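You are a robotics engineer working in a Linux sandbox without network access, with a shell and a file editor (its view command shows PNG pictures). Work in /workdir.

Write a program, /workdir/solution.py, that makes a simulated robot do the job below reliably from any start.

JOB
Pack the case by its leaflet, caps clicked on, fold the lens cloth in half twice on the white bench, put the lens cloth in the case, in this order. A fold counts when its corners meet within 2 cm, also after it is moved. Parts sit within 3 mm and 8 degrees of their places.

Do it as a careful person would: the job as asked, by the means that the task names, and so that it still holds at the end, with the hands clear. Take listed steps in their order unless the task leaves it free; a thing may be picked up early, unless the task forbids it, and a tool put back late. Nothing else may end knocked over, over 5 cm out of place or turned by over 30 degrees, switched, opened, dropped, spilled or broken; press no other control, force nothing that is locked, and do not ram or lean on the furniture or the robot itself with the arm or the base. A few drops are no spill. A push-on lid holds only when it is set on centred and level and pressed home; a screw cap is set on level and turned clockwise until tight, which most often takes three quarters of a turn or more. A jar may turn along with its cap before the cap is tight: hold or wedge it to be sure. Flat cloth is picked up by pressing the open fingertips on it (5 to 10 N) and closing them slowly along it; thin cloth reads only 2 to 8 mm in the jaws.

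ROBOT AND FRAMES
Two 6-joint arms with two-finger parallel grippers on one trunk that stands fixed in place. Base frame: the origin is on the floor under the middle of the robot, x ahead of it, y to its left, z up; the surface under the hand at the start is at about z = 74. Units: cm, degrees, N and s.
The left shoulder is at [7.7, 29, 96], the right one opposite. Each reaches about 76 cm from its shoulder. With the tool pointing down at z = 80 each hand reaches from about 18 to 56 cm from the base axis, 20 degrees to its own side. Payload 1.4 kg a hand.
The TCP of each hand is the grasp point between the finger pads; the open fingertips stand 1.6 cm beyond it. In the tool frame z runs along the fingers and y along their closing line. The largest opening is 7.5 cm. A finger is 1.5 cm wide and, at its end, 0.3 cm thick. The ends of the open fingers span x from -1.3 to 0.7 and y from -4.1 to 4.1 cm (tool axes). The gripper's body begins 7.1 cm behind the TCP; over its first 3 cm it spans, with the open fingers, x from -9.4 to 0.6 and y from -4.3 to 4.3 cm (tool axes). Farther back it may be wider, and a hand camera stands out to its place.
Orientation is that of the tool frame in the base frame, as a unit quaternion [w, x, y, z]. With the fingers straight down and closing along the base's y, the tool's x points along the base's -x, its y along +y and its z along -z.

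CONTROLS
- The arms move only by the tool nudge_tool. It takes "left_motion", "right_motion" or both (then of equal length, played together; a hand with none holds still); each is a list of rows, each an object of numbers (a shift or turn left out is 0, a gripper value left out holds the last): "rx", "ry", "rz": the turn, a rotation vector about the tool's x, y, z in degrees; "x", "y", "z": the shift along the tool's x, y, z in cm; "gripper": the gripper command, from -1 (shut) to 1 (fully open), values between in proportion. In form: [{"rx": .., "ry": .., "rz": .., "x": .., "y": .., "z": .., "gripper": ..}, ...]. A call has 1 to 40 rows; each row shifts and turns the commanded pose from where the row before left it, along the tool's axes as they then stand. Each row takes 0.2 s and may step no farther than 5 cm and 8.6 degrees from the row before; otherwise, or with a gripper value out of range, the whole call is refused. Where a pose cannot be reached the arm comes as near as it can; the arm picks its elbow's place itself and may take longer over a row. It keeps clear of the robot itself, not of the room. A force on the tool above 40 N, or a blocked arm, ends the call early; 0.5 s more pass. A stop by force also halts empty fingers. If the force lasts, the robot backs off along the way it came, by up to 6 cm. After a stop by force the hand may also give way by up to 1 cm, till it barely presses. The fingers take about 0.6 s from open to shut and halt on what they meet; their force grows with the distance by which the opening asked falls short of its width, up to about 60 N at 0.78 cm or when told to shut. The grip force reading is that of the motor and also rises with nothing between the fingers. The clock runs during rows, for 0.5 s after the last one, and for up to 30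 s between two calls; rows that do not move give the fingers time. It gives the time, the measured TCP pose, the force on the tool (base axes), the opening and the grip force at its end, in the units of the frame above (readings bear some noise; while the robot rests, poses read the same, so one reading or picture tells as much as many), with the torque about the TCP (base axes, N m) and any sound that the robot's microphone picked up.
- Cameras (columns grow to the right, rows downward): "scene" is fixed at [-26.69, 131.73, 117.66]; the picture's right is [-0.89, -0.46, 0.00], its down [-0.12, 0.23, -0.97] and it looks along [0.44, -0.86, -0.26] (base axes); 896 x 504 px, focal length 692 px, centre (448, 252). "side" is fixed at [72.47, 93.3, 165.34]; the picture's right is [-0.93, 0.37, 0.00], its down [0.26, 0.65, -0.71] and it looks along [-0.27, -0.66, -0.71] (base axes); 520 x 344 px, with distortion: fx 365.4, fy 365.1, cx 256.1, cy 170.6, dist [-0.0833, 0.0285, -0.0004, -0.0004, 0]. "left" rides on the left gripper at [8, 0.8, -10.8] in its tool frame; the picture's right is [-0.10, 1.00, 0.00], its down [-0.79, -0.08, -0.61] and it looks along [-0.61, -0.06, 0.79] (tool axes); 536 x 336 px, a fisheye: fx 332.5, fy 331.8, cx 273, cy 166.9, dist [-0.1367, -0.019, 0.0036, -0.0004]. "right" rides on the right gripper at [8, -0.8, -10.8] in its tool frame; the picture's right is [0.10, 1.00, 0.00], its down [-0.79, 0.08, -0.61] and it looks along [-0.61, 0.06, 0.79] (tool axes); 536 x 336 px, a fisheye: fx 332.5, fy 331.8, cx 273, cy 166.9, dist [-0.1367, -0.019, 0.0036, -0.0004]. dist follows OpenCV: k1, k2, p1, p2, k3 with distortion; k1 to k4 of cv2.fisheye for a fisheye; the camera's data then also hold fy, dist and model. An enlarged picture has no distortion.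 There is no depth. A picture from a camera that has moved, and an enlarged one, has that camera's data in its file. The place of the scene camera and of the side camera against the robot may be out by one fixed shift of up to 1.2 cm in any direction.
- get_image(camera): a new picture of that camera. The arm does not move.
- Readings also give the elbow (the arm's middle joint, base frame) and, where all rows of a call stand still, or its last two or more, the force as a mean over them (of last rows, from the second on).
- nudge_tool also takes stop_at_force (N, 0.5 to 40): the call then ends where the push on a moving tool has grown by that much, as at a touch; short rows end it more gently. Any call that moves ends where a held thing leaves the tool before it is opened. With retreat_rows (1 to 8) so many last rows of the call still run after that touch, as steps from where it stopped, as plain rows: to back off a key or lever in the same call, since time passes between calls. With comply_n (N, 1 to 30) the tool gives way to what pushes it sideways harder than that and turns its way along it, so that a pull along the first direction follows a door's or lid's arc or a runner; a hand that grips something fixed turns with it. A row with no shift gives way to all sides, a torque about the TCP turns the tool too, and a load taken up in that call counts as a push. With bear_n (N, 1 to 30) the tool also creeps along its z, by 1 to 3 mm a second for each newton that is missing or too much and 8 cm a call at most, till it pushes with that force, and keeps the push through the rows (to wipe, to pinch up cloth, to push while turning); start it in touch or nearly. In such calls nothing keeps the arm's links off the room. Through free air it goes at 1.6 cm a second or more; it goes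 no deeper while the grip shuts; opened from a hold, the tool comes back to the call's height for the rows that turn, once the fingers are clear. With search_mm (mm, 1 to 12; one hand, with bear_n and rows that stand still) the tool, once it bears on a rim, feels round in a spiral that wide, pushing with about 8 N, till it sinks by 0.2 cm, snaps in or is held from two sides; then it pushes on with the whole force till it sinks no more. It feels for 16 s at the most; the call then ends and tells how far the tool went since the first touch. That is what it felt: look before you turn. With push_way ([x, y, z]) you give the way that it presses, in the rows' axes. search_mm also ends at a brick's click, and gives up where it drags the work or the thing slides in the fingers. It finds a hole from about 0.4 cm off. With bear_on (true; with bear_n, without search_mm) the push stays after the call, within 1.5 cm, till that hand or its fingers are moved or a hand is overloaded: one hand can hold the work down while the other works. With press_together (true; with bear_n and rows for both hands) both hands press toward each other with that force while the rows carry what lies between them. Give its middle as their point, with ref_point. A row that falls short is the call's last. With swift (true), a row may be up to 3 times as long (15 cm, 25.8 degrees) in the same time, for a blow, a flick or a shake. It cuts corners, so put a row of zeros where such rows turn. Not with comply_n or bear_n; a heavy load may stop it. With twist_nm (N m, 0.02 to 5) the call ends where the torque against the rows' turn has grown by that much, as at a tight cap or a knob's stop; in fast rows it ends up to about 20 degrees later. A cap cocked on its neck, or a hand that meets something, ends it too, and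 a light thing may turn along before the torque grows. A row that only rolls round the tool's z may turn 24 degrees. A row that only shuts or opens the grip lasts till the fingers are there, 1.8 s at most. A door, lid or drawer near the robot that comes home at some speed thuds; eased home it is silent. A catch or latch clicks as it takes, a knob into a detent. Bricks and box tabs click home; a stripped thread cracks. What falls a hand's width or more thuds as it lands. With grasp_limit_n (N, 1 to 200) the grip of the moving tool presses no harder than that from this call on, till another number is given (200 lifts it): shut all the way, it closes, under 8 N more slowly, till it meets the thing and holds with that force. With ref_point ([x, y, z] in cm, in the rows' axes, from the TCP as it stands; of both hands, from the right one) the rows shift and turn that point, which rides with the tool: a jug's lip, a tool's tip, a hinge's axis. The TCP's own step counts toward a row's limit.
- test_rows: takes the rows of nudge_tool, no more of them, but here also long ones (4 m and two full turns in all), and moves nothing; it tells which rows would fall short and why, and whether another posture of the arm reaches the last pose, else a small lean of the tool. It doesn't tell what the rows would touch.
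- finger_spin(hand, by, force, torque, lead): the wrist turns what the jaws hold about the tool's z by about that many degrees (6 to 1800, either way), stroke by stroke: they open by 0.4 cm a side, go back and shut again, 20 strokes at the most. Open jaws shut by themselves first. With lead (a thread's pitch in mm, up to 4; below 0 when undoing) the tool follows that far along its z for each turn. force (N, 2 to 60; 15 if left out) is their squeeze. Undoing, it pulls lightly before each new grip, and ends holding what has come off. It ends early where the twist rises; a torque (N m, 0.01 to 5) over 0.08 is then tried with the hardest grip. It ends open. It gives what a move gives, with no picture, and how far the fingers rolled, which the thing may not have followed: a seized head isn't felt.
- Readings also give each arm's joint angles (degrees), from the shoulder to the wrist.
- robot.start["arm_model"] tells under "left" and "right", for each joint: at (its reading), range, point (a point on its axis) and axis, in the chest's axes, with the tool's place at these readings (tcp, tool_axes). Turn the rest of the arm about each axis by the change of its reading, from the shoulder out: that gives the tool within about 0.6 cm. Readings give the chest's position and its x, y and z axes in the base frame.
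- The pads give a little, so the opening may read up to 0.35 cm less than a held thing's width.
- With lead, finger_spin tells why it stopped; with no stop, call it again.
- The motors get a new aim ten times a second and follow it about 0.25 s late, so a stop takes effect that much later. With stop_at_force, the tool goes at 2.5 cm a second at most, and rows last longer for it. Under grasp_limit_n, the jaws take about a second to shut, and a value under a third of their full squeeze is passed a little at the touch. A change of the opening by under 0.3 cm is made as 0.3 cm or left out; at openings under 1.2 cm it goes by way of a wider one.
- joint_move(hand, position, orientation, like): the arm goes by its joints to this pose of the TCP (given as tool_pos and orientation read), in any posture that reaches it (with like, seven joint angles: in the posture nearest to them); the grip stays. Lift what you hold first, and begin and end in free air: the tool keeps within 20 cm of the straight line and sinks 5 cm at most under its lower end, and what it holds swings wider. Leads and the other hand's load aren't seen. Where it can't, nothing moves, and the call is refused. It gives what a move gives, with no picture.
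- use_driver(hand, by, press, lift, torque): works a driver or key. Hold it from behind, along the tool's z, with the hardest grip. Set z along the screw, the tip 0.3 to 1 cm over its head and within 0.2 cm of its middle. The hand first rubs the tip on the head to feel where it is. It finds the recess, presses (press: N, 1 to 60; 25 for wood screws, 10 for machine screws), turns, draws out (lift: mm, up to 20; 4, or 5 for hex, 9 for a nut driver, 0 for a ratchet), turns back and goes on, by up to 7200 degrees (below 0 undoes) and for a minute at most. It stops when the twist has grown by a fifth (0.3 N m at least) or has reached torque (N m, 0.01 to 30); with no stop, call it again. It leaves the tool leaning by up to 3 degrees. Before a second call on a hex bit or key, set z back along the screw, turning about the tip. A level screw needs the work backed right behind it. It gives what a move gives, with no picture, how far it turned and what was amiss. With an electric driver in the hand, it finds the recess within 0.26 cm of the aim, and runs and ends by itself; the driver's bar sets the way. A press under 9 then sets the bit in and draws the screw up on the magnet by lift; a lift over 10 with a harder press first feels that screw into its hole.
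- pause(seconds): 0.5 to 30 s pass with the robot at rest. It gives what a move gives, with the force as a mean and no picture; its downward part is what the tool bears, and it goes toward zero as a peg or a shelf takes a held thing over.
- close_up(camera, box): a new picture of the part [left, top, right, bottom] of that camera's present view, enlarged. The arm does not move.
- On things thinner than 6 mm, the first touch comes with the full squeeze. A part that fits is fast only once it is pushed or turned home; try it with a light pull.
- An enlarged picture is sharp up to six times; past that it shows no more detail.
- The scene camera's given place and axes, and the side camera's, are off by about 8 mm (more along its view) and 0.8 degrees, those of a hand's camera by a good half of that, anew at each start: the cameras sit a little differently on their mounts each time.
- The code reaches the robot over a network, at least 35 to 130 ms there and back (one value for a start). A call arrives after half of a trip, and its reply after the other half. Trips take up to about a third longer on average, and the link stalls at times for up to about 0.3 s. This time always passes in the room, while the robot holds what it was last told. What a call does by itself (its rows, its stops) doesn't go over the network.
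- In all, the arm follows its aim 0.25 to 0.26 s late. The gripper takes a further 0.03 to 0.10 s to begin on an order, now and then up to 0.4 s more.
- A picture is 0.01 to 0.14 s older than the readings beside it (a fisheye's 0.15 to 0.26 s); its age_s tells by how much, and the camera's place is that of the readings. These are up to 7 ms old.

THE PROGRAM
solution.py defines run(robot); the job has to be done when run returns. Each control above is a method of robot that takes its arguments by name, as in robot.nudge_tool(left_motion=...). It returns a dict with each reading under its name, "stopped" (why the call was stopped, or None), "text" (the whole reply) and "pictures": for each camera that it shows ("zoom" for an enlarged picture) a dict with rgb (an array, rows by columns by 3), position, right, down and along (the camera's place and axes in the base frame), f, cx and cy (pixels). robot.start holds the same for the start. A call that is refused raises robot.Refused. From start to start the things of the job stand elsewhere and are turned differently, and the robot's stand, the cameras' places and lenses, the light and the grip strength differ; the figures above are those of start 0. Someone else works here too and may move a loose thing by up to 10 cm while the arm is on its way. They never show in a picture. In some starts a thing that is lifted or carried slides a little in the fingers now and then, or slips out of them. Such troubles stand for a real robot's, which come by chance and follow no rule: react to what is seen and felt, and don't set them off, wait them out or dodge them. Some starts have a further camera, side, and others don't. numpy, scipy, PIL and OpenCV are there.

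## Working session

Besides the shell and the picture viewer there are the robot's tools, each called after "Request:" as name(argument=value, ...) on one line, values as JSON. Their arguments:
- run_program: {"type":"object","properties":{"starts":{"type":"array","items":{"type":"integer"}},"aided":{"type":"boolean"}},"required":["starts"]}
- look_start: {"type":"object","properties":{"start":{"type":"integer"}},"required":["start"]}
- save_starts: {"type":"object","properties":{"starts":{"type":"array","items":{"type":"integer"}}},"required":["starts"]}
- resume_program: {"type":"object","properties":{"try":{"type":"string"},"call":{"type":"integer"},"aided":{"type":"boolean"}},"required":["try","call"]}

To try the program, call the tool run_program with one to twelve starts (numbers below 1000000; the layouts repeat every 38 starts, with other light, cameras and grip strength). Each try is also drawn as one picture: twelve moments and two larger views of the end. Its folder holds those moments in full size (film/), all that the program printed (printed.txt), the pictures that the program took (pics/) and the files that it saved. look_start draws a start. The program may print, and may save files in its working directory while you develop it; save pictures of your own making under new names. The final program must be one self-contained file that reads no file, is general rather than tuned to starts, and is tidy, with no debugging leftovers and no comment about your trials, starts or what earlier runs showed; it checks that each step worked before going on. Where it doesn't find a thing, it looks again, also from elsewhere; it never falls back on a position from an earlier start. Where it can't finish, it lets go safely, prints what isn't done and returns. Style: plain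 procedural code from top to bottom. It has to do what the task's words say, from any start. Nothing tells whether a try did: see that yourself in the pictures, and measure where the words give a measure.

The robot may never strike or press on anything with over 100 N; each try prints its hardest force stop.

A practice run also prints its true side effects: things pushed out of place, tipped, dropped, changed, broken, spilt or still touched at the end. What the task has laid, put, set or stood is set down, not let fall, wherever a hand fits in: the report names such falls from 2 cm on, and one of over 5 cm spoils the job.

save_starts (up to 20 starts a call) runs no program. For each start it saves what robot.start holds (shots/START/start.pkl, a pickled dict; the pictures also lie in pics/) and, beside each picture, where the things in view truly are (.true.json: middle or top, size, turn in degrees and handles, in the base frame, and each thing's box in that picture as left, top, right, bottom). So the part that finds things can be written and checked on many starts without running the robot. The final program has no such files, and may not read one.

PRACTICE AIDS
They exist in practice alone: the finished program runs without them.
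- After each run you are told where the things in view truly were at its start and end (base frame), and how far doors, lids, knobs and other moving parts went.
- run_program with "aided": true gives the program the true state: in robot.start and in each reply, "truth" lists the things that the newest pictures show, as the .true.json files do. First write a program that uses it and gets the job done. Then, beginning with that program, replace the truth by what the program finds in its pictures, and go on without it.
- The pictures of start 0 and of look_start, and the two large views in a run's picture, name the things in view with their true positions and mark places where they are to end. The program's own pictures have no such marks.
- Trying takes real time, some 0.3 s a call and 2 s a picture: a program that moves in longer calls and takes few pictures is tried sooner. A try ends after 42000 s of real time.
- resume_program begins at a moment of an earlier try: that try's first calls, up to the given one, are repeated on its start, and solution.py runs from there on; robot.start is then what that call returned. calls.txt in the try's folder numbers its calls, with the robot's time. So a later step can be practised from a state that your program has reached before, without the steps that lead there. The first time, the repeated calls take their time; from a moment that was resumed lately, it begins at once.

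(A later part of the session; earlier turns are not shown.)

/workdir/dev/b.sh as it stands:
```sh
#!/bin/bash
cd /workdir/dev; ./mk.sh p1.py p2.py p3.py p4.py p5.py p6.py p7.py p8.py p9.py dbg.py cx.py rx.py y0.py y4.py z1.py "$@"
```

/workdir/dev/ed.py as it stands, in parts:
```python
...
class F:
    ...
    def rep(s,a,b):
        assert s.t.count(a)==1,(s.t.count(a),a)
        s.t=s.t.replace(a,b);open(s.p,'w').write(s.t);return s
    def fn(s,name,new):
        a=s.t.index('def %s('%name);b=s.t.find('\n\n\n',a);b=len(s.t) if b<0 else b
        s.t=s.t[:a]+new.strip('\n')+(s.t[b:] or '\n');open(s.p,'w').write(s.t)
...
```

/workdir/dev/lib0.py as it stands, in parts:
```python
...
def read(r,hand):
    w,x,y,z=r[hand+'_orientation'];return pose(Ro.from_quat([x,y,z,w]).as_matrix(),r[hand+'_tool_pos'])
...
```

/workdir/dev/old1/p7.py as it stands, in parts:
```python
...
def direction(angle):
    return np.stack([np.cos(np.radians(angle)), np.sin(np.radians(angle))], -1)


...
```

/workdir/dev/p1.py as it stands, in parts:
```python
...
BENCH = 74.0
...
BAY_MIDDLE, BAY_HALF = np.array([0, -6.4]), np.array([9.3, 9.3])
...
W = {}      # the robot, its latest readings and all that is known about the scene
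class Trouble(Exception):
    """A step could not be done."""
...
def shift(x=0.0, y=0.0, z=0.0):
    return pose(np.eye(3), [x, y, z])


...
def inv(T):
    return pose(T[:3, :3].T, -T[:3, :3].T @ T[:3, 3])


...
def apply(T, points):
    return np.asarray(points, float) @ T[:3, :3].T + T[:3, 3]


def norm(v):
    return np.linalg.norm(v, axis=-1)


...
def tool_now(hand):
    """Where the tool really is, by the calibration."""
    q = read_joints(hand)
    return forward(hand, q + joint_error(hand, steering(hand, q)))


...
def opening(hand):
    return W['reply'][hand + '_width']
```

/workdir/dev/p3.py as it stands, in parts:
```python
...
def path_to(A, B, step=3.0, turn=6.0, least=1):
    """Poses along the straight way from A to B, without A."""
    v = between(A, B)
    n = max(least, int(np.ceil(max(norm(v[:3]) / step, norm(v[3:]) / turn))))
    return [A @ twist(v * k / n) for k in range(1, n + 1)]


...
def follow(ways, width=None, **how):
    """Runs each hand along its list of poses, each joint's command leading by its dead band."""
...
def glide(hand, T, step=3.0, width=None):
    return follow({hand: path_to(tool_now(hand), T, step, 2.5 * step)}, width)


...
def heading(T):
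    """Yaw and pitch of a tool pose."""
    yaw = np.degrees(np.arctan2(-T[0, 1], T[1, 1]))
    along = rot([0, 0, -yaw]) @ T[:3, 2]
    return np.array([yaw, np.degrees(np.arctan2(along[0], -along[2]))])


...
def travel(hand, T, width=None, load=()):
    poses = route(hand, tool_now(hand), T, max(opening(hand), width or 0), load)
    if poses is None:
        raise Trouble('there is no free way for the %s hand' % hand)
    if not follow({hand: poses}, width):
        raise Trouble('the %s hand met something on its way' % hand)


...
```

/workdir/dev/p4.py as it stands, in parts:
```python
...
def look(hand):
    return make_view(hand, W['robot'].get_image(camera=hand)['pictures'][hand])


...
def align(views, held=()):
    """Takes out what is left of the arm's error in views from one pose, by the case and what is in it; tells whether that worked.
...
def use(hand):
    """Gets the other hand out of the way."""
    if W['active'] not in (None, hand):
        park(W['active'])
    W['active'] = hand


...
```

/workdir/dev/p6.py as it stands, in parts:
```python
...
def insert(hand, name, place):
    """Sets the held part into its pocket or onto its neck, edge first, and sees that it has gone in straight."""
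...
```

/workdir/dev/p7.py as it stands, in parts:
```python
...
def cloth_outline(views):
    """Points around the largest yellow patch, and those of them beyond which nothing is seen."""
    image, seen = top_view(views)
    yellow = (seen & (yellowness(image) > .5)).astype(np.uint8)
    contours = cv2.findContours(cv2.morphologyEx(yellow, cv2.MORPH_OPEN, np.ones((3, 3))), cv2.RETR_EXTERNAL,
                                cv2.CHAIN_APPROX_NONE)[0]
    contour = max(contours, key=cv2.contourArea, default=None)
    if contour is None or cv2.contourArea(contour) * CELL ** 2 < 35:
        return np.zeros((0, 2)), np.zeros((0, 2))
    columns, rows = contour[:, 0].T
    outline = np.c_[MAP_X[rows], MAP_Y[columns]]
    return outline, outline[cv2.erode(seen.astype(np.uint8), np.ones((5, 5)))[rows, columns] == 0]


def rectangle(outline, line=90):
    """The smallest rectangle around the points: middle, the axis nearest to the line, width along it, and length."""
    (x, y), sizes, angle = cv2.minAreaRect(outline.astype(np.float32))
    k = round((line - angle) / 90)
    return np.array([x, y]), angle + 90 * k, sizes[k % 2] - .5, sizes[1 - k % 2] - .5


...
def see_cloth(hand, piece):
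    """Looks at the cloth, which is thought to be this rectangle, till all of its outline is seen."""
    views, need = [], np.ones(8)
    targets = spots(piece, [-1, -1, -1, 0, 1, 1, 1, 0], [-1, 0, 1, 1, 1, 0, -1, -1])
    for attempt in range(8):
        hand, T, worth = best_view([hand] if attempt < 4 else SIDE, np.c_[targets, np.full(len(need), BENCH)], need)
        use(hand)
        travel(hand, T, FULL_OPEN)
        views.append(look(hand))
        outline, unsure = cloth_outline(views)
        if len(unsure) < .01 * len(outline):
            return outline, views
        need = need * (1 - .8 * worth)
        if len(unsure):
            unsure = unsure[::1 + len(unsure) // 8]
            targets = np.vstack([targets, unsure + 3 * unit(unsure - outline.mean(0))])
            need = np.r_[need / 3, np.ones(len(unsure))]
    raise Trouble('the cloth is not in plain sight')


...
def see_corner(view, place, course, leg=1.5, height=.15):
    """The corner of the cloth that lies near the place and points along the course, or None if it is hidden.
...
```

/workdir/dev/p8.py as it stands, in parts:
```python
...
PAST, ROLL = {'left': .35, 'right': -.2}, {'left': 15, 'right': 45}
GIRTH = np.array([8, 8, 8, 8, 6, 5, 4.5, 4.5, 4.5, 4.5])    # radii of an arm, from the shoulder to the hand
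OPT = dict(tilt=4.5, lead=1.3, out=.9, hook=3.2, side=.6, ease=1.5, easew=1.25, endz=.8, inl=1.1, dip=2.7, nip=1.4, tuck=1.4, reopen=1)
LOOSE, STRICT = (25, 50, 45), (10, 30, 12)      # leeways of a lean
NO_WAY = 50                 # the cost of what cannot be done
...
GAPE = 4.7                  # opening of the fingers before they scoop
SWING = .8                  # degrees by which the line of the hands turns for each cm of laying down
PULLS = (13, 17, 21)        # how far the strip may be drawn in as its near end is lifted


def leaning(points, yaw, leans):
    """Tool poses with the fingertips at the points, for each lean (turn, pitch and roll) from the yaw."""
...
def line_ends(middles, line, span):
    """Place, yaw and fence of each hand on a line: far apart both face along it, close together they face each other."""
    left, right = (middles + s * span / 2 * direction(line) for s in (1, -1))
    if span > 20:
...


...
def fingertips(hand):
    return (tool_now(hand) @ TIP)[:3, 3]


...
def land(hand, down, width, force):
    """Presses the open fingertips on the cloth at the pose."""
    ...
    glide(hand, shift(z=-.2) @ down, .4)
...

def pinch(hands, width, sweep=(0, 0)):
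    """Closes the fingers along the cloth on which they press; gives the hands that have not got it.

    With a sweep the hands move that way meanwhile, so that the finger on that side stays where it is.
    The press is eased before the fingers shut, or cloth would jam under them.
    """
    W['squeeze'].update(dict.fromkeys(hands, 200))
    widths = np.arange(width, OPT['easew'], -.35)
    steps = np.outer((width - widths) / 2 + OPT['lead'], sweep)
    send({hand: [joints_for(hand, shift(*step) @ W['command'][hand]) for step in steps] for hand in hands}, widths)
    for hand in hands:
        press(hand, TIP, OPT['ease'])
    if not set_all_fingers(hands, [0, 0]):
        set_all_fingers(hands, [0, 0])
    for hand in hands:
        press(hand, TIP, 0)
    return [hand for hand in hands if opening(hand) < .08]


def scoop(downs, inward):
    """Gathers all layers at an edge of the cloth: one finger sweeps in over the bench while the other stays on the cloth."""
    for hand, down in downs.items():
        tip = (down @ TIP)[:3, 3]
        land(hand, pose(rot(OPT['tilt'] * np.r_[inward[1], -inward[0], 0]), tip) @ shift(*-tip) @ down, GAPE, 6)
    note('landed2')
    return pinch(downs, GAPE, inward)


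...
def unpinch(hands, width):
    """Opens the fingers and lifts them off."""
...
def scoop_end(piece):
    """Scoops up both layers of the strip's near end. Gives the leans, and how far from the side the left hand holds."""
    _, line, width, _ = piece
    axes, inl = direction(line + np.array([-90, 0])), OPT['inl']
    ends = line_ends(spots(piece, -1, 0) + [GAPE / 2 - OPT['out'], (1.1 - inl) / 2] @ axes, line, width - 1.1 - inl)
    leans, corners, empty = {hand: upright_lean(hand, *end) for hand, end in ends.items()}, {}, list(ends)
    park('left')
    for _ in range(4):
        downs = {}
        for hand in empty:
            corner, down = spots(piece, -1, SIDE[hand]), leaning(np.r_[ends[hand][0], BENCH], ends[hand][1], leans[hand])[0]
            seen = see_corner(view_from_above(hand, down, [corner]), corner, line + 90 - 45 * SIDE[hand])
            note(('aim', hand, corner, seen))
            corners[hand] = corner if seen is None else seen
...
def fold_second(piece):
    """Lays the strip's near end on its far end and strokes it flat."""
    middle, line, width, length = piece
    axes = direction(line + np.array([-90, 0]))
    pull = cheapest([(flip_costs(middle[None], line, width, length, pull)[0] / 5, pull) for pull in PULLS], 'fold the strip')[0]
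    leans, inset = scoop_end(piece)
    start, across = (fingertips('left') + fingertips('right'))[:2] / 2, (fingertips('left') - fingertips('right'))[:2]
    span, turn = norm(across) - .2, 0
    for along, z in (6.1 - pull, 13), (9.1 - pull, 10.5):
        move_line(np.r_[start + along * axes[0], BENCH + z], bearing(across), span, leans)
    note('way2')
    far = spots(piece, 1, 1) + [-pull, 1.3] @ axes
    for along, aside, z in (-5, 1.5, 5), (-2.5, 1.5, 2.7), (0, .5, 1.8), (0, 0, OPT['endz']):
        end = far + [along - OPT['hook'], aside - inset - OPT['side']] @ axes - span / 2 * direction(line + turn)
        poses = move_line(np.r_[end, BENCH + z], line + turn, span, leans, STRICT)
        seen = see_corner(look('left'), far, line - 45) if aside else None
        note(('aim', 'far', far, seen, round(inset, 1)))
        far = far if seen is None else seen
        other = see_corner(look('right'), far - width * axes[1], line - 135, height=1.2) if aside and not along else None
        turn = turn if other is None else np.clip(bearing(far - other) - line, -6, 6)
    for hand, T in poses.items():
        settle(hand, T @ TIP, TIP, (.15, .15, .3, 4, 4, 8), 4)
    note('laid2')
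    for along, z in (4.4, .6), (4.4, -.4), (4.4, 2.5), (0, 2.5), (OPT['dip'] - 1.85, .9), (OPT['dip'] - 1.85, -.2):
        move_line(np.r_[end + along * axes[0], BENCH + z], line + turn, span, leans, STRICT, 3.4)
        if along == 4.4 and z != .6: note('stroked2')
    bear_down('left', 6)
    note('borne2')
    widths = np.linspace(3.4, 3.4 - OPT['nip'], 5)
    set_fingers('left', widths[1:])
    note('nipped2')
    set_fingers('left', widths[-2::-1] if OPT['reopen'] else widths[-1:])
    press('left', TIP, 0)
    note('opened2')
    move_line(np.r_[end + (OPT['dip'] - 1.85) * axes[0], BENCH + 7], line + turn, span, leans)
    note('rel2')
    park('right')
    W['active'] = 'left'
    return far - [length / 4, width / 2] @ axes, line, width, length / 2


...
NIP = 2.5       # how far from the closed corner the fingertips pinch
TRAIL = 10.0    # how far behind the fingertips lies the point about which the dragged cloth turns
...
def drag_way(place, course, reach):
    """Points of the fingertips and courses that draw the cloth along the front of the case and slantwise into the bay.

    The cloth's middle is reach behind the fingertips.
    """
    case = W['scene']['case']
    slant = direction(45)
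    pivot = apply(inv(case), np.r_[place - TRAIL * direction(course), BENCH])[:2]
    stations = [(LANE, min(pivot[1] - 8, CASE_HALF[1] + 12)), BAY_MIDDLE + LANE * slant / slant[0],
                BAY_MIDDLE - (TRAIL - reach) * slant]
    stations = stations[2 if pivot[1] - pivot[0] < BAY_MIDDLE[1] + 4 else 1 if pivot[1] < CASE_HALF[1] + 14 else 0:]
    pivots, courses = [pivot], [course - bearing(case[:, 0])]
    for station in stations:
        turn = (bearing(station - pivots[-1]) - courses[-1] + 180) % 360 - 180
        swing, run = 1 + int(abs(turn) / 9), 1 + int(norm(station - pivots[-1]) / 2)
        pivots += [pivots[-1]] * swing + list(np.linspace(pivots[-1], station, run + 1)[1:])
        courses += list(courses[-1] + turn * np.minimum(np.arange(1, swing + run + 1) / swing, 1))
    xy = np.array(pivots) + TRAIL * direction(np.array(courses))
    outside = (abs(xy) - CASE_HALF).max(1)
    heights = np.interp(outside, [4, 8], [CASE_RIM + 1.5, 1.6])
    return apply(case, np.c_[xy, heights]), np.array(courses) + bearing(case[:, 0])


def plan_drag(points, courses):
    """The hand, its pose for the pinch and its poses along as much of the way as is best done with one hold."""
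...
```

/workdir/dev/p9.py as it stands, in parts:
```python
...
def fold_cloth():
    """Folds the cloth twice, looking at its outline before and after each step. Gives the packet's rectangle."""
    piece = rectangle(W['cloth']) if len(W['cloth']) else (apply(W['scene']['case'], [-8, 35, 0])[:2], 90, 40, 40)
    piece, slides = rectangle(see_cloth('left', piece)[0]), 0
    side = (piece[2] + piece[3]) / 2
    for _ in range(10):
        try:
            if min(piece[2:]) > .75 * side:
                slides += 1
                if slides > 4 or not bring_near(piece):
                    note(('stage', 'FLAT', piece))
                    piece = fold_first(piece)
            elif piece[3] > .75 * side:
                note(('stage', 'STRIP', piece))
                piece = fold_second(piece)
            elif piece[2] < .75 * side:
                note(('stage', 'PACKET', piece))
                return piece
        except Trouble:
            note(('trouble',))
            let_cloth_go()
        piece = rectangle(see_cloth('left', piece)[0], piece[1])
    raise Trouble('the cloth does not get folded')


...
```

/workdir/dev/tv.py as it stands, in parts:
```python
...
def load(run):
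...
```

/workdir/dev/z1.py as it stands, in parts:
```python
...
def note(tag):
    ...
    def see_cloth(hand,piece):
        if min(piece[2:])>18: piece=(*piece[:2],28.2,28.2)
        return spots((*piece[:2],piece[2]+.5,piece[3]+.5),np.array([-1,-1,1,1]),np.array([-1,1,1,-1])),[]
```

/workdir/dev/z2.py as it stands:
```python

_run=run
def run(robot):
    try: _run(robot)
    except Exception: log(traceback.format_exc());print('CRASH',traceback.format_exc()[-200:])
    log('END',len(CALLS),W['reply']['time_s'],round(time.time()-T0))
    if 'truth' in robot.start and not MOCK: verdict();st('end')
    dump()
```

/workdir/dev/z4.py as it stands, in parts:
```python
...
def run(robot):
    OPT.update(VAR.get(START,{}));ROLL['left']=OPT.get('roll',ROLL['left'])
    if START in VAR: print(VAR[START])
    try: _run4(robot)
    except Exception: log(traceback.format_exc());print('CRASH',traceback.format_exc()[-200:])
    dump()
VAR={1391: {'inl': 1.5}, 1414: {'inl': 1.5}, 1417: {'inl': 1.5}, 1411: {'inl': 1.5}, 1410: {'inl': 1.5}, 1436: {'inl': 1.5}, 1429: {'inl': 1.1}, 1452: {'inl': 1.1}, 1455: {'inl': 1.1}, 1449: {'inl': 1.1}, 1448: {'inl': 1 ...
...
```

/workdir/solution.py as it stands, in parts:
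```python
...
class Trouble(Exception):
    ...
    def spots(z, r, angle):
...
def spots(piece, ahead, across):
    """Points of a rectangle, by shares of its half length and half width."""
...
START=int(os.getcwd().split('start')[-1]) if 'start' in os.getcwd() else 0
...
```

```bash
cd /workdir/dev; cat > b2.py <<'E'
from tv import *
import glob,tv
for d in sorted(glob.glob('runs/083_*')):
    VS,C=load(d[5:]);T={}
    for c in C:
        if c: T.update(c.get('true',{}));T.update({'c':c['corners']} if 'corners' in c else {})
    if 'c' not in T: continue
    o=T['case'][0][:2]+BAY_MIDDLE;c=T['c']-[*o,74]
    vs=[v for v in VS if v['dist'] is not None][-3:]
    print(d[5:],'true mid',(T['cloth'][0][:2]-o).round(1),c.mean(0),[(v['n'],v['hand']) for v in vs],len(C))
    for v in vs[-2:]:
      for al in (0,1):
        ok=align([v]) if al else None
        for z in (.15,1.):
            _tv=tv.top_view;tv.top_view=lambda views,zz=0:_tv(views,BENCH+z)
            out,uns=cloth_outline([v]);tv.top_view=_tv
            if len(out):
                l=apply(inv(W['scene']['case']),np.c_[out,0*out[:,0]])[:,:2]-BAY_MIDDLE
                print('   ',v['n'],al,ok,z,l.min(0),l.max(0),len(uns),v['camera'][:3,3])
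E
python3 b2.py
```

```text
083_start500 true mid [1.3 0.8] [-6.22 -4.6   1.18] [(746, 'right'), (764, 'right'), (766, 'right')] 768
    764 0 None 0.15 [-6.04 -8.64] [11.4  8.8] 49 [ 44.03 -17.38 101.02]
    764 0 None 1.0 [-6.54 -8.15] [10.4   8.55] 45 [ 44.03 -17.38 101.02]
    764 1 True 0.15 [-6.04 -8.14] [11.14  8.8 ] 45 [ 44.13 -17.25 101.03]
    764 1 True 1.0 [-6.29 -7.89] [10.39  8.8 ] 46 [ 44.13 -17.25 101.03]
    766 0 None 0.15 [-6.04 -8.39] [10.65  8.55] 49 [ 51.78 -11.66 103.16]
    766 0 None 1.0 [-6.04 -7.89] [10.15  8.55] 52 [ 51.78 -11.66 103.16]
    766 1 True 0.15 [-6.04 -8.39] [10.65  8.55] 54 [ 50.98 -11.74 102.8 ]
    766 1 True 1.0 [-6.29 -7.9 ] [9.9  8.55] 54 [ 50.98 -11.74 102.8 ]
083_start501 true mid [0.3 0.5] [-6.92 -5.05  1.12] [(586, 'right'), (609, 'right'), (611, 'right')] 613
    609 0 None 0.15 [-6.98 -7.03] [8.97 7.93] 23 [ 39.   -31.73 101.27]
    609 0 None 1.0 [-7.48 -6.78] [8.22 7.68] 23 [ 39.   -31.73 101.27]
    609 1 True 0.15 [-6.98 -6.78] [8.97 7.94] 23 [ 38.84 -31.93 101.17]
    609 1 True 1.0 [-7.48 -6.53] [8.21 7.93] 23 [ 38.84 -31.93 101.17]
    611 0 None 0.15 [-6.53  1.48] [7.2  8.68] 57 [ 48.11 -42.53 101.66]
    611 0 None 1.0 [-6.77  1.23] [6.71 8.18] 56 [ 48.11 -42.53 101.66]
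    611 1 True 0.15 [-6.52  1.48] [7.45 8.68] 58 [ 48.02 -42.55 101.7 ]
    611 1 True 1.0 [-6.52  1.22] [6.96 8.18] 56 [ 48.02 -42.55 101.7 ]
083_start502 true mid [1.6 0.7] [-3.88 -6.8   0.95] [(625, 'right'), (642, 'right'), (644, 'right')] 646
    642 0 None 0.15 [-5.61 -7.48] [10.6   7.99] 24 [ 40.33 -12.13 100.89]
    642 0 None 1.0 [-5.87 -7.22] [9.6  7.74] 23 [ 40.33 -12.13 100.89]
    642 1 True 0.15 [-5.36 -7.23] [10.85  7.99] 23 [ 40.43 -12.23 100.89]
    642 1 True 1.0 [-5.86 -6.97] [9.85 7.99] 23 [ 40.43 -12.23 100.89]
    644 0 None 0.15 [-5.61  2.48] [8.63 8.74] 59 [ 48.82 -21.39 101.02]
    644 0 None 1.0 [-5.86  2.23] [8.13 8.24] 58 [ 48.82 -21.39 101.02]
    644 1 True 0.15 [-5.86  2.48] [8.63 8.74] 60 [ 48.88 -21.31 100.98]
    644 1 True 1.0 [-5.86  2.48] [7.88 8.24] 57 [ 48.88 -21.31 100.98]
083_start503 true mid [-11.4  48.3] [-11.85  48.52   0.1 ] [(131, 'right'), (133, 'right'), (136, 'left')] 137
    136 0 None 0.15 [-27.83  39.42] [ 2.54 63.65] 228 [ 50.74  20.5  104.46]
    136 0 None 1.0 [-27.32  39.67] [ 2.28 63.14] 219 [ 50.74  20.5  104.46]
    136 1 False 0.15 [-27.83  39.42] [ 2.54 63.65] 228 [ 50.74  20.5  104.46]
    136 1 False 1.0 [-27.32  39.67] [ 2.28 63.14] 219 [ 50.74  20.5  104.46]
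083_start504 true mid [1.  0.7] [-4.95 -6.3   1.05] [(899, 'right'), (920, 'right'), (922, 'right')] 924
    920 0 None 0.15 [-4.71 -6.67] [10.1   7.67] 43 [ 42.87 -11.09 101.49]
    920 0 None 1.0 [-5.21 -6.18] [9.1  7.42] 40 [ 42.87 -11.09 101.49]
    920 1 True 0.15 [-4.91 -6.43] [9.85 7.67] 42 [ 42.79 -10.94 101.2 ]
    920 1 True 1.0 [-5.41 -6.18] [8.85 7.41] 41 [ 42.79 -10.94 101.2 ]
    922 0 None 0.15 [-4.96 -6.43] [9.35 7.59] 54 [ 50.12  -3.96 104.26]
    922 0 None 1.0 [-5.21 -5.93] [8.85 7.66] 55 [ 50.12  -3.96 104.26]
    922 1 True 0.15 [-5.17 -6.68] [9.36 7.34] 54 [ 49.68  -4.27 103.99]
    922 1 True 1.0 [-5.21 -6.18] [8.85 7.34] 51 [ 49.68  -4.27 103.99]
083_start505 true mid [0. 1.] [-6.9  -4.85  1.25] [(563, 'right'), (584, 'right'), (586, 'right')] 588
    584 0 None 0.15 [-7.02 -5.93] [8.65 8.74] 18 [ 33.19 -25.36 101.7 ]
    584 0 None 1.0 [-7.52 -5.67] [7.65 8.49] 19 [ 33.19 -25.36 101.7 ]
    584 1 True 0.15 [-7.27 -5.92] [8.4  8.74] 19 [ 32.98 -25.51 101.56]
    584 1 True 1.0 [-7.53 -5.67] [7.65 8.49] 19 [ 32.98 -25.51 101.56]
    586 0 None 0.15 [-7.78 -6.18] [7.26 8.48] 8 [ 51.19 -18.64 104.37]
    586 0 None 1.0 [-7.54 -5.68] [7.01 8.73] 9 [ 51.19 -18.64 104.37]
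    586 1 True 0.15 [-7.78 -6.18] [7.26 8.48] 7 [ 50.8  -18.72 104.1 ]
    586 1 True 1.0 [-7.78 -5.68] [7.   8.48] 9 [ 50.8  -18.72 104.1 ]
083_start513 true mid [0.5 1.6] [-6.3  -4.23  1.27] [(561, 'right'), (580, 'right'), (582, 'right')] 584
    580 0 None 0.15 [-8.7  -5.86] [7.56 9.4 ] 61 [ 48.88 -30.08 105.77]
    580 0 None 1.0 [-8.45 -5.62] [7.31 9.15] 59 [ 48.88 -30.08 105.77]
    580 1 True 0.15 [-8.7  -5.37] [7.31 9.65] 59 [ 48.71 -29.9  105.31]
    580 1 True 1.0 [-8.45 -5.37] [7.06 9.15] 58 [ 48.71 -29.9  105.31]
    582 0 None 0.15 [-8.2  -6.37] [7.81 8.9 ] 22 [ 47.71 -12.65 104.25]
    582 0 None 1.0 [-7.95 -5.87] [7.81 8.9 ] 20 [ 47.71 -12.65 104.25]
    582 1 True 0.15 [-8.45 -6.37] [7.56 8.9 ] 22 [ 47.23 -12.78 104.1 ]
    582 1 True 1.0 [-8.2  -5.62] [7.31 8.9 ] 20 [ 47.23 -12.78 104.1 ]
083_start520 true mid [1.  0.1] [-5.68 -6.23  1.07] [(529, 'right'), (552, 'right'), (554, 'right')] 556
    552 0 None 0.15 [-6.   -7.22] [8.32 7.96] 24 [ 47.   -32.88 105.44]
    552 0 None 1.0 [-5.76 -6.97] [8.07 7.95] 23 [ 47.   -32.88 105.44]
    552 1 True 0.15 [-6.   -7.22] [8.07 7.71] 24 [ 46.85 -33.   104.88]
    552 1 True 1.0 [-5.75 -6.73] [7.82 7.7 ] 24 [ 46.85 -33.   104.88]
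    554 0 None 0.15 [-6.2  -6.73] [8.57 7.01] 52 [ 39.55 -37.6  105.41]
    554 0 None 1.0 [-6.2  -6.72] [8.31 6.76] 50 [ 39.55 -37.6  105.41]
    554 1 True 0.15 [-6.2  -6.73] [8.57 6.76] 50 [ 39.6  -37.66 105.03]
    554 1 True 1.0 [-6.2  -6.73] [8.06 6.51] 49 [ 39.6  -37.66 105.03]
```

```bash
cd /workdir/dev; cat ed.py; cat > /tmp/e.py <<'E'
import sys;sys.path.insert(0,'/workdir/dev')
from ed import F
f=F('p8.py')
f.fn('stow','''def drag(hand, down, poses):
    """Pinches the cloth at the pose down and draws it through the poses, as far as it stays in the fingers."""
    land(hand, down, 6, 5)
    if pinch([hand], 6):
        return
    note('nipped')
    way = sum((path_to(A, B, 1.5, 5) for A, B in zip([tool_now(hand)] + poses, poses)), [])
    for i in range(0, len(way), 12):
        if not follow({hand: way[i:i + 12]}) or opening(hand) < .08:
            return
        note('dragged')
    glide(hand, shift(z=BENCH + 1.2 - fingertips(hand)[2]) @ tool_now(hand), .6)


def stow(piece, course):
    """Draws the folded cloth by its closed corner, which points along the course, till it is seen in the bay."""
    for _ in range(7):
        middle, line, width, length = piece
        reach = np.hypot(width, length) / 2 - NIP
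        place = middle + reach * direction(course)
        points, courses = drag_way(place, course, reach)
        hand, down, poses = plan_drag(points, courses)
        note(('drag', hand, place, course, heading(down), len(poses), len(points)))
        use(hand)
        travel(hand, shift(z=7) @ down, 6)
        corner = place + NIP * direction(course)
        seen = see_corner(look(hand), corner, course, 4, .7)
        drag(hand, down if seen is None else shift(*seen - corner) @ down, poses[1:])
        course = courses[norm(points[:, :2] - fingertips(hand)[:2]).argmin()]
        piece = fingertips(hand)[:2] - reach * direction(course), course + 45, width, length
        unpinch([hand], 4.5)
        note('left')
        piece = rectangle(see_cloth(hand, piece), course + 45)
        course = piece[1] - 45
        note(('aim', 'bay', apply(inv(W['scene']['case']), [*piece[0], BENCH])[:2] - BAY_MIDDLE, piece[1:]))
        if max(piece[2:]) > 1.5 * max(width, length):
            raise Trouble('the cloth has come unfolded')
        if (abs(apply(inv(W['scene']['case']), [*piece[0], BENCH])[:2] - BAY_MIDDLE) < 3).all():
            return
    raise Trouble('the cloth does not get into the bay')
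''')
f.rep("BAY_MIDDLE - (TRAIL - reach) * slant]","BAY_MIDDLE - (TRAIL - reach + .8) * slant]")
F('p7.py').rep("return outline, views","return outline")
g=F('p9.py')
g.rep("rectangle(see_cloth('left', piece)[0]), 0","rectangle(see_cloth('left', piece)), 0")
g.rep("rectangle(see_cloth('left', piece)[0], piece[1])","rectangle(see_cloth('left', piece), piece[1])")
F('z1.py').rep("np.array([-1,1,1,-1])),[]","np.array([-1,1,1,-1]))")
E
python3 /tmp/e.py; grep -n "see_cloth" p?.py dbg.py cx.py rx.py y0.py y4.py z1.py z2.py; cat dbg.py cx.py rx.py y0.py y4.py | head -150
```

```text
import sys
class F:
    def __init__(s,p): s.p='/workdir/dev/'+p;s.t=open(s.p).read()
    def rep(s,a,b):
        assert s.t.count(a)==1,(s.t.count(a),a)
        s.t=s.t.replace(a,b);open(s.p,'w').write(s.t);return s
    def fn(s,name,new):
        a=s.t.index('def %s('%name);b=s.t.find('\n\n\n',a);b=len(s.t) if b<0 else b
        s.t=s.t[:a]+new.strip('\n')+(s.t[b:] or '\n');open(s.p,'w').write(s.t)
    def add(s,new): s.t=s.t.rstrip('\n')+'\n\n\n'+new.strip('\n')+'\n\n\n';open(s.p,'w').write(s.t)
p7.py:63:def see_cloth(hand, piece):
p8.py:496:        piece = rectangle(see_cloth(hand, piece), course + 45)
p9.py:20:    piece, slides = rectangle(see_cloth('left', piece)), 0
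p9.py:38:        piece = rectangle(see_cloth('left', piece), piece[1])
z1.py:51:    def see_cloth(hand,piece):


import pickle,os,time,traceback,inspect,sys
np.set_printoptions(precision=2,suppress=True,linewidth=180)
LOG=open('log.txt','w');VIEWS=[];CALLS=[]
def log(*a): print(*a,file=LOG,flush=True)
def begin(robot):
    W.update({'robot':robot,'reply':robot.start,'scene':{},'offset':{h:np.zeros(6) for h in SIDE},'drift':{h:np.zeros(3) for h in SIDE},'mount':{h:np.eye(4) for h in SIDE},'command':{},'sag':{h:np.zeros(6) for h in SIDE},'squeeze':{h:200 for h in SIDE},'heard':'','whites':{h:[] for h in SIDE},'open view':{},'active':None,'lost':{},'missed':[],'clicked':set(),'cloth':[],'front':20})
def pack_view(v):
    v={k:a for k,a in v.items() if k not in('free','hulls')};v['image']=cv2.imencode('.jpg',(v['image']*v['white']).round().astype(np.uint8),[cv2.IMWRITE_JPEG_QUALITY,96,cv2.IMWRITE_JPEG_SAMPLING_FACTOR,cv2.IMWRITE_JPEG_SAMPLING_FACTOR_444])[1];return v
def who(k=2): return sys._getframe(k).f_code.co_name
_make_view=make_view
def make_view(*a):
    v=_make_view(*a);v['id']=len(VIEWS);v['scene']=dict(W['scene']);v['n']=len(CALLS);VIEWS.append(pack_view(v));CALLS.append(None);return v
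_call=call
def call(tool_name,**a):
    r=_call(tool_name,**a);CALLS.append({k:v for k,v in r.items() if k not in('pictures','truth')})
    extra=[l for l in r['text'].split('\n') if l.strip() and not l.startswith(('left_','right_','chest','time_s','left joints allow','right joints allow','stops so far'))]
    if r['stopped'] or extra: log('   !',len(CALLS),r['stopped'],' '.join(extra)[:200])
    return r
def dump():
    pickle.dump((VIEWS,{k:W[k] for k in W if k in('scene','offset','mount','drift','cloth','front','whites','clicked','lost','sag')},CALLS),open('d.pkl','wb'))
import glob
START=int(os.getcwd().split('start')[-1]) if 'start' in os.getcwd() else 0
def save(tag,im): cv2.imwrite(f'z{len(glob.glob("z*.png")):02d}_{tag}.png',im)
def true_cloth(tag=None,pic=False):
    r=W['robot'].get_image(camera='scene');t=[t for t in r.get('truth',[]) if t['name']=='lens cloth']
    if not t: return None
    c=np.array(t[0]['own_corners'])
    if tag: log(tag,c.round(1).tolist(),'open',t[0]['lies_open'],'top',t[0]['top_z'],'gaps',np.array([norm(c[i]-c[i-1]) for i in range(4)]).round(1))
    if pic:
        p=r['pictures']['scene'];e=np.r_[c.mean(0)[:2],79]-p['position'];u=p['cx']+p['f']*(e@p['right'])/(e@p['along']);v=p['cy']+p['f']*(e@p['down'])/(e@p['along']);u=int(np.clip(u,130,766));v=int(np.clip(v,80,424))
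        save(tag,W['robot'].close_up(camera='scene',box=[u-130,v-80,u+130,v+80])['pictures']['zoom']['rgb'][...,::-1])
    return c
def shot(tag,hand):
    v=look(hand);save(tag+hand[0],(v['image']*v['white']).clip(0,255).astype(np.uint8)[:,60:480,::-1]);return v
def topdump(tag,views,outline):
    im,seen=top_view(views);im=(im[...,::-1]*190).clip(0,255).astype(np.uint8);c=outline.mean(0);i,j=int((c[0]-10)/CELL),int((c[1]+55)/CELL)
    im=np.pad(im,((90,90),(90,90),(0,0)))[i+20:i+160,j+20:j+160][::-1,::-1];save(tag,cv2.resize(im,None,fx=2,fy=2))
    R=rectangle(outline);log(tag,'rect',R[0],np.array(R[1:]),len(views))
def spread(tag,pic=False):
    c=true_cloth(None if not pic else tag,pic);d=norm(c[:,None]-c[None]);log('  ',tag,'adj',np.array([d[i,i-1] for i in range(4)]).round(1),'diag',round(d[0,2],1),round(d[1,3],1),'mean',c.mean(0).round(1));return c
def resume(robot,run):
    begin(robot);_,S,_=pickle.load(open(f'/workdir/runs/{run}/d.pkl','rb'));W.update(S);W['front']=W['scene']['case'][0,3]-28.3
    for h in SIDE: anchor(h,read_pose(h))
    for h in SIDE:
        W['open view'][h]=look(h)
def state(tag,hands=SIDE,pic=False):
    true_cloth(tag,pic);log('   tips',*[fingertips(h) for h in hands],*[opening(h) for h in hands],*[np.array(W['reply'][h+'_wrist_force']) for h in hands])
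def note(tag): pass
FR={};H=['left']
def uv(tag,pic=False):
    r=true_cloth();c=r[:,:2]-FR['o'];d=norm(r[:,None]-r[None])
    if pic: scenepic(tag,(r.mean(0)+fingertips(H[0]))/2)
    t=fingertips(H[0]);log(f'{tag:8s} u',(c@FR['u']).round(1),'v',(c@FR['v']).round(1),'z',(r[:,2]-74).round(1),'max',d.max().round(1),'w',opening(H[0]),'tip',np.r_[(t[:2]-FR['o'])@np.c_[FR['u'],FR['v']],t[2]-74].round(1));return r
def scenepic(tag,at,cam=None,half=(110,95)):
    cam=cam or ('side' if 'side' in W['robot'].start.get('pictures',{}) and 0 else 'scene')
    p=W['robot'].get_image(camera=cam)['pictures'][cam];e=at-p['position'];u=p['cx']+p['f']*(e@p['right'])/(e@p['along']);v=p['cy']+p['f']*(e@p['down'])/(e@p['along']);h,w=p['rgb'].shape[:2];a,b=half;u=int(np.clip(u,a,w-a));v=int(np.clip(v,b,h-b))
    save(tag,W['robot'].close_up(camera=cam,box=[u-a,v-b,u+a,v+b])['pictures']['zoom']['rgb'][...,::-1])
def zoom(tag,r=7,back=2,hand=None):
    hand=hand or H[0];v=look(hand);z=close_look(v,apply(tool_now(hand),[back,0,1.0]),r);save(tag,(z['image']*z['white']).clip(0,255).astype(np.uint8)[...,::-1])
def touch(hand,down,force):
    glide(hand,shift(z=1.2)@down,1.5);settle(hand,shift(z=1.2)@down,within=(.2,.2,.4,.7,.7,3));glide(hand,shift(z=-.2)@down,.4);bear_down(hand,force);W['squeeze'][hand]=200
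def sweep(hand,C,widths,offsets):
    return send({hand:[joints_for(hand,shift(*o)@C) for o in offsets]},widths)
NAMES={'polish tin':'tin','eye loupe':'loupe','lens brush':'brush','dust blower':'blower','swab tube':'swab tube','lens cleaner':'cleaner','cleaner cap':'cleaner cap','swab cap':'swab cap','polish cap':'tin cap','blue case':'case','lens cloth':'cloth'}
TRUE={};HELD={}
_call2=call
def call(tool_name,**a):
    r=_call2(tool_name,**a);now={NAMES[t['name']]:(np.array(t['centre']),t.get('tilt',0)) for t in r.get('truth',[]) if t['name'] in NAMES}
    CALLS[-1].update(true=now,sag=dict(W['sag']))
    for n,(c,tilt) in now.items():
        if n in TRUE and not(n==HELD.get('n') and min(W['squeeze'].values())<200) and (n!='cloth' and (norm(c-TRUE[n][0])>.45 or abs(tilt-TRUE[n][1])>5) or n=='cloth' and norm(c-TRUE[n][0])>1 and 'floor' not in W): log('  MOVED',len(CALLS),n,TRUE[n][0],c,tilt,who(4),who(5))
    TRUE.update(now);return r
_send=send
def send(*a,**k):
    ok=_send(*a,**k);CALLS[-1]['command']=dict(W['command']);CALLS[-1]['by']=who(2)+' '+who(3);return ok
_fit=fit;SH={}
def fit(views,name,guess,*a):
    r=_fit(views,name,guess,*a)
    if who()=='see_part':
        SH[name]=SH.get(name,[])+[round(r[1],2)]
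        if who(3)=='pick': log(f'  fit v{views[0].get("id")} {r[1]:.2f} {r[2]}',between(guess,r[0])[:3])
    return r
_plan_move=plan_move
def plan_move(name):
    r=_plan_move(name);HELD['n']=name;log(len(CALLS),W['reply']['time_s'],'PLAN',name,r[0],'pitch',heading(r[1])[1].round(),'z',r[1][2,3].round(1),heading(r[2]@r[1]).round(),heading(r[3]@r[1]).round(),'' if r[3][2,3]>74 else r[3][:2,3]);return r
def err(name,T):
    return (apply(T,[0,0,height_of(name)/2])-W['scene']['case'][:3,3]-(TRUE[name][0]-TRUE['case'][0]+[0,0,1.2])) if name in TRUE and 'case' in TRUE else np.zeros(3)
def tiltof(T): return round(np.degrees(np.arccos(min(T[2,2],1))))
_note0=note
def note(tag):
    k=tag[0]
    if k=='held':
        _,name,seen,goal,n=tag;log(f'  held c{len(CALLS)} v{len(VIEWS)-1} n{n}',*SH.pop(name,[])[:4],between(goal,seen)[:3],between(goal,seen)[3:5].round(),'err',err(name,seen),'tilt',TRUE.get(name,[0,0])[1],'grip',between(inv(HELD['g']),inv(W['grip']))[[0,2,4]].round(1))
    elif k=='up': HELD['g']=W['grip'];SH.clear()
    elif k=='down': pass
    elif k in('tap','rub'):
        _,hand,name,goal=tag;m=-(goal[:3,:3].T@miss_of(hand,goal,W['grip'])[:3]);log('   ',k,len(CALLS),m,*([round(TRUE[name][0][2]-SEAT[name],1),TRUE[name][1]] if name in TRUE else []))
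    elif k=='search':
        if tag[2]>.3: log('  search',tag[1],round(tag[2],2),round(tag[3],2),tag[4],tag[5][:3,2:].T.ravel().round(1))
    elif k=='in': log('  IN',tag[2][2].round(2))
    elif k=='clicked': log(' ',*tag)
    elif k=='review':
        if tag[2]<.7: log('  review',tag[1],round(tag[2],2),tag[3])
    elif k=='seat': log(f'  seat v{len(VIEWS)-1}',tag[1],*SH.pop(tag[1],[])[-14:],*((between(goal_of(tag[1]),tag[2])[:5],'err',err(tag[1],tag[2]),TRUE.get(tag[1],[0,0])[1]) if tag[2] is not None else ['LOST']))
    elif k=='trouble': log('  TROUBLE',traceback.format_exc().split('\n')[-2])
    else: _note0(tag)
SEAT={'tin':76.1,'loupe':76.3,'brush':78.3,'blower':79.1,'swab tube':77.9,'cleaner':78.6,'tin cap':77.5,'swab cap':81.2,'cleaner cap':82.0}
def verdict():
    T={}
    for cam in ('scene','left','right'): T.update({NAMES[t['name']]:t for t in W['robot'].get_image(camera=cam).get('truth',[]) if t['name'] in NAMES})
    if 'case' not in T: return
    C=pose(rot([0,0,T['case']['yaw']+90]),T['case']['centre']);bad=[]
    for n in ORDER:
        c,tilt=(np.array(T[n]['centre']),T[n]['tilt']) if n in T else TRUE[n];d=apply(inv(C),c)[:2]-POCKET[CAP[n][0] if n in CAP else n][:2]
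        if norm(d)>.35 or abs(c[2]-SEAT[n])>.15 or tilt>5: bad.append((n,d.round(1).tolist(),round(float(c[2]-SEAT[n]),1),tilt))
    print('PACK',bad or 'OK');log('PACK',bad or 'OK')
```

```bash
cd /workdir/dev; cp p8.py p8_v11.py; cat > /tmp/e.py <<'E'
import sys;sys.path.insert(0,'/workdir/dev')
from ed import F
f=F('p8.py')
f.rep("OPT = dict(tilt=4.5, lead=1.3, out=.9, hook=3.2, side=.6, ease=1.5, easew=1.25, endz=.8, inl=1.1, dip=2.7, nip=1.4, tuck=1.4, reopen=1)\n","")
f.rep("PULLS = (13, 17, 21)        # how far the strip may be drawn in as its near end is lifted\n",
"""PULLS = (13, 17, 21)        # how far the strip may be drawn in as its near end is lifted
HEM = np.array([3.2, .6])   # how far the scooped corner comes to lie beyond the fingertips, ahead and to the left
TUCK = 1.4                  # by how much the fingers close on the top layers to take up their slack
""")
f.rep("OPT['easew']","1.25").rep("OPT['lead']","1.3").rep("OPT['ease']","1.5").rep("OPT['tilt']","4.5")
f.rep("""    axes, inl = direction(line + np.array([-90, 0])), OPT['inl']
    ends = line_ends(spots(piece, -1, 0) + [GAPE / 2 - OPT['out'], (1.1 - inl) / 2] @ axes, line, width - 1.1 - inl)
""","""    axes = direction(line + np.array([-90, 0]))
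    ends = line_ends(spots(piece, -1, 0) + (GAPE / 2 - .9) * axes[0], line, width - 2.2)
""")
f.rep("OPT['endz']",".8")
f.rep("far + [along - OPT['hook'], aside - inset - OPT['side']] @ axes","far + ([along, aside - inset] - HEM) @ axes")
f.rep("(OPT['dip'] - 1.85, .9), (OPT['dip'] - 1.85, -.2)","(.85, .9), (.85, -.2)")
f.rep("3.4 - OPT['nip']","3.4 - TUCK").rep("widths[-2::-1] if OPT['reopen'] else widths[-1:]","widths[-2::-1]")
f.rep("(OPT['dip'] - 1.85) * axes[0]",".85 * axes[0]")
F('z4.py').rep("OPT.update(VAR.get(START,{}));ROLL['left']=OPT.get('roll',ROLL['left'])","globals().update(VAR.get(START,{}))")
E
python3 /tmp/e.py; sed -i 's/^VAR=.*/VAR={}/' z4.py; grep -n OPT p?.py z?.py
cat > fin.py <<'E'
"""builds the final solution.py"""
import re,py_compile
t=''.join(open(f'/workdir/dev/p{i}.py').read().strip('\n')+'\n\n\n' for i in range(1,10)).rstrip('\n')+'\n'
t=''.join(l for l in t.splitlines(True) if not re.search(r'\bnote\(',l))
open('/workdir/solution.py','w').write(t);py_compile.compile('/workdir/solution.py',doraise=True)
print(t.count('\n'),'lines; longest',max(map(len,t.split('\n'))))
E
./b.sh z2.py; cat mock.py | head -70; time timeout 550 python3 mock.py 23; tail -20 /tmp/mock/log.txt
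```

```text
"""kinematic stand-in for the robot, to catch crashes offline: python3 mock.py layout [file]"""
import sys,os,pickle,time,numpy as np,cv2
os.chdir('/workdir');sys.path.insert(0,'dev')
from lay import truth
M={};exec(open('dev/p1.py').read()+open('dev/p2.py').read(),M);globals().update({k:v for k,v in M.items() if k[0]!='_'})
NAMES={'polish tin':'tin','eye loupe':'loupe','lens brush':'brush','dust blower':'blower','swab tube':'swab tube','lens cleaner':'cleaner','cleaner cap':'cleaner cap','swab cap':'swab cap','polish cap':'tin cap','blue case':'case'}
M['hand_hulls']=lambda w:[ConvexHull([[x,k*(w/2+y),z] for z,xs,ys in ((1.55,(.65,-.8),(0,.3)),(-7.1,(.7,-9.4),(0,2.2))) for x in xs for y in ys]).equations for k in (1,-1)]
class Robot:
    class Refused(Exception): pass
    def __init__(s,lay):
        s.T=truth(lay);s.scene={NAMES[n]:shift(t['centre'][0],t['centre'][1],74) for n,t in s.T.items() if n in NAMES}
        s.cmd={h:tool([30.6,12.9*SIDE[h],95.9]) for h in SIDE};s.q={h:joints_for(h,s.cmd[h]) for h in SIDE};s.w={h:7.5 for h in SIDE};s.t=0;s.held={};s.n=0
        s.start=s.reply();s.start['truth']=list(s.T.values())
    def reply(s,text=''):
        r={'stopped':None,'text':text,'time_s':s.t}
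        for h in SIDE:
            T=forward(h,s.q[h]);r.update({h+'_tool_pos':T[:3,3],h+'_orientation':np.roll(Rotation.from_matrix(T[:3,:3]).as_quat(),1),h+'_width':s.w[h],h+'_joint angles':np.insert(s.q[h],2,0),h+'_wrist_force':np.zeros(3),h+'_gripper_force':0,h+'_moment':np.zeros(3)})
        r['truth']=[{'name':k,'centre':apply(s.scene[n],[0,0,1.2 if n=='case' else SHAPE[n][:,0].max()/2]),'tilt':0} for k,n in NAMES.items()]
        return r
    def floor(s,n,P):
        c=apply(inv(s.scene['case']),P[:3,3])
        if n+' cap' not in SHAPE and n not in POCKET:
            b={'tin cap':'tin','swab cap':'swab tube','cleaner cap':'cleaner'}[n]
            if norm(s.scene[b][:2,3]-P[:2,3])<1: return s.scene[b][2,3]+{'tin':2.4,'swab tube':5.9,'cleaner':6.0}[b]
        if (abs(c[:2])<CASE_HALF).all(): return 74+(CASE_FLOOR if n in POCKET and norm(c[:2]-POCKET[n][:2])<.3 else FOAM_TOP)
        return 74
    def step(s,h,g=None):
        q=joints_for(h,s.cmd[h])
        if not np.isfinite(q).all(): print('MOCK unreachable',h,s.cmd[h][:3,3]);return
        d=np.array([.15,.9,.3,.45,.45,.4]);q=q-[0,-.15,0,0,0,0];s.q[h]=np.clip(np.clip(s.q[h],q-d,q+d),*LIMITS.T);T=forward(h,s.q[h])
        if h in s.held:
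            n,G=s.held[h];P=T@G;f=s.floor(n,P)
            if P[2,3]<f:
                T=shift(0,0,f-P[2,3])@T;s.q[h]=joints_for(h,T)
            s.scene[n]=T@G
        z=apply(T,[.7,0,1.6])[2]
        if z<74.1: T=shift(0,0,74.1-z)@T;s.q[h]=joints_for(h,T)
        if g is not None:
            w=(g+1)*3.75;s.w[h]=max(w,.2*(z<74.5))
            for n in SHAPE:
                p=apply(inv(s.scene[n]),apply(T,[0,0,.8]));R=SHAPE[n][:,1].max()
                if norm(p[:2])<1.2 and -.3<p[2]<SHAPE[n][:,0].max()+.3 and (h not in s.held or s.held[h][0]==n):
                    if w<2*R:
                        s.w[h]=2*R-.1
                        if h not in s.held: G=inv(T)@s.scene[n];G[1,3]=0;s.held[h]=(n,G)
                    elif h in s.held: del s.held[h];P=s.scene[n];s.scene[n]=shift(P[0,3],P[1,3],s.floor(n,P))
    def nudge_tool(s,left_motion=None,right_motion=None,**k):
        s.n+=1
        for h,rows in (('left',left_motion),('right',right_motion)):
            assert rows is None or 0<len(rows)<=40
            for r in rows or []:
                v=np.array([r.get(a,0) for a in ('x','y','z','rx','ry','rz')]);assert norm(v[:3])<=5 and norm(v[3:])<=8.6,v
                s.cmd[h]=s.cmd[h]@twist(v);s.step(h,r.get('gripper'));s.t+=.2
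        s.t+=.6;return s.reply('heard: snap' if any('cap' in n and s.scene[n][2,3]<s.floor(n,s.scene[n])+.02 and s.scene[n][2,3]>76 for n,_ in s.held.values()) else '')
    def pause(s,seconds): s.t+=seconds;return s.reply()
    def joint_move(s,hand,position,orientation,like=None):
        s.cmd[hand]=pose(Rotation.from_quat(np.roll(orientation,-1)).as_matrix(),position);s.step(hand);s.t+=1;return s.reply()
    def cam(s,h):
        z=unit(np.array([-.61,-.06*SIDE[h],.79]));x=unit(np.cross([-.79,-.08*SIDE[h],-.61],z));T=forward(h,s.q[h])
        return {'tool':T,'camera':T@pose(np.array([x,np.cross(z,x),z]).T,[8,.8*SIDE[h],-10.8]),'opening':s.w[h],'other hand':(forward(OTHER[h],s.q[OTHER[h]]),s.w[OTHER[h]]),'f':np.array([332.5,332.5]),'centre':np.array([273,167.]),'dist':np.array([-.1367,-.019,.0036,-.0004]),'image':np.zeros((336,536,3))}
    def draw(s,v):
        h,w=v['image'].shape[:2];U=np.mgrid[:h,:w][::-1].reshape(2,-1).T.astype(float);i,c=expect(v,U,s.scene)
        d=rays(v,U);o=v['camera'][:3,3];P=o+d*((74-o[2])/d[:,2:]);C=np.array(s.T['lens cloth']['corners'])[:,:2]
        ins=np.array([np.cross(C[j]-C[j-1],P[:,:2]-C[j-1]) for j in range(4)]);c[(i==-1)&((ins>0).all(0)|(ins<0).all(0))]=COLOUR['cloth']
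        c[(i==-1)&(P[:,0]<s.scene['case'][0,3]-31)]=(.3,.6,.8);c[i==-2]=.22
        T=v['camera'];p={'rgb':cv2.GaussianBlur((c.reshape(h,w,3)*170+np.random.randn(h,w,3)*3).clip(0,255),(0,0),.7).astype(np.uint8),'position':T[:3,3],'right':T[:3,0],'down':T[:3,1],'along':T[:3,2],'f':v['f'][0],'cx':v['centre'][0],'cy':v['centre'][1]}
        if v['dist'] is not None: p.update(model='fisheye',dist=v['dist'],fy=v['f'][1])
        return p
    def get_image(s,camera): return {'pictures':{camera:s.draw(s.cam(camera))} if camera in SIDE else {camera:s.draw(s.cam('left'))},'truth':[s.T['lens cloth']]}
    def close_up(s,camera,box):
CRASH ing('left') > .6)      # or cloth is jammed across the fingers
                                    ~~~~~~~~~^~~~~~~~~~~~~~~~~~~~~~~~
TypeError: can't multiply sequence by non-int of type 'numpy.bool'

MOCK 23 done 64 calls 162 s sim 54 s real
cost look at the cloth 0.7
aim left [33.34 24.89] None
  MOVED 83 swab cap [33.9   7.1  74.67] [32.9   7.28 74.67] 0 send set_all_fingers
Traceback (most recent call last):
  File "/workdir/solution.py", line 2358, in run
    try: _run(robot)
         ~~~~^^^^^^^
  File "/workdir/solution.py", line 2174, in run
    packet = fold_cloth()
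  File "/workdir/solution.py", line 2148, in fold_cloth
    piece = fold_second(piece)
  File "/workdir/solution.py", line 1990, in fold_second
    leans, inset = scoop_end(piece)
                   ~~~~~~~~~^^^^^^^
  File "/workdir/solution.py", line 1969, in scoop_end
    empty = scoop(downs, axes[0]) + ['left'] * (opening('left') > .6)      # or cloth is jammed across the fingers
                                    ~~~~~~~~~^~~~~~~~~~~~~~~~~~~~~~~~
TypeError: can't multiply sequence by non-int of type 'numpy.bool'

END 85 161.79999999999947 54
real	0m54.120s
user	1m6.141s
sys	0m2.784s
```

```bash
cd /workdir/dev; cat > /tmp/e.py <<'E'
import sys;sys.path.insert(0,'/workdir/dev')
from ed import F
f=F('p8.py')
f.rep("""        empty = scoop(downs, axes[0]) + ['left'] * (opening('left') > .6)      # or cloth is jammed across the fingers
""","""        empty = scoop(downs, axes[0])
        if opening('left') > .6:        # cloth that is jammed across the fingers is not held well
            empty.append('left')
""")
E
python3 /tmp/e.py; ./b.sh z2.py; time timeout 550 python3 mock.py 11; tail -12 /tmp/mock/log.txt
```

```text
MOCK 11 done 119 calls 308 s sim 66 s real
aim far [38.43 20.72] None -1.6
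aim far [38.43 20.72] None -1.6
aim far [38.43 20.72] None -1.6
pair 7.3292915851450315
STAGE PACKET call 109 219.59999999999673 59 (array([34.21, 11.69]), 110.0000057220459, 14.100001335144043, 14.099998474121094)
cost bring the cloth to the case 0.0
drag right [31.06  4.92] 245.0000057220459 [65. 25.] 23 69
aim bay [-21.09   8.14] (315.0637016296387, 14.10000228881836, 14.09999942779541)
cost bring the cloth to the case -2.0
drag right [ 31.36 -29.51] 270.0637016296387 [-89.94  15.  ] 47 47
aim bay [-0.67 -0.57] (450.0636985525489, 14.10000228881836, 14.099998474121094)
END 147 308.1999999999933 66
real	1m7.004s
user	1m21.187s
sys	0m4.565s
```

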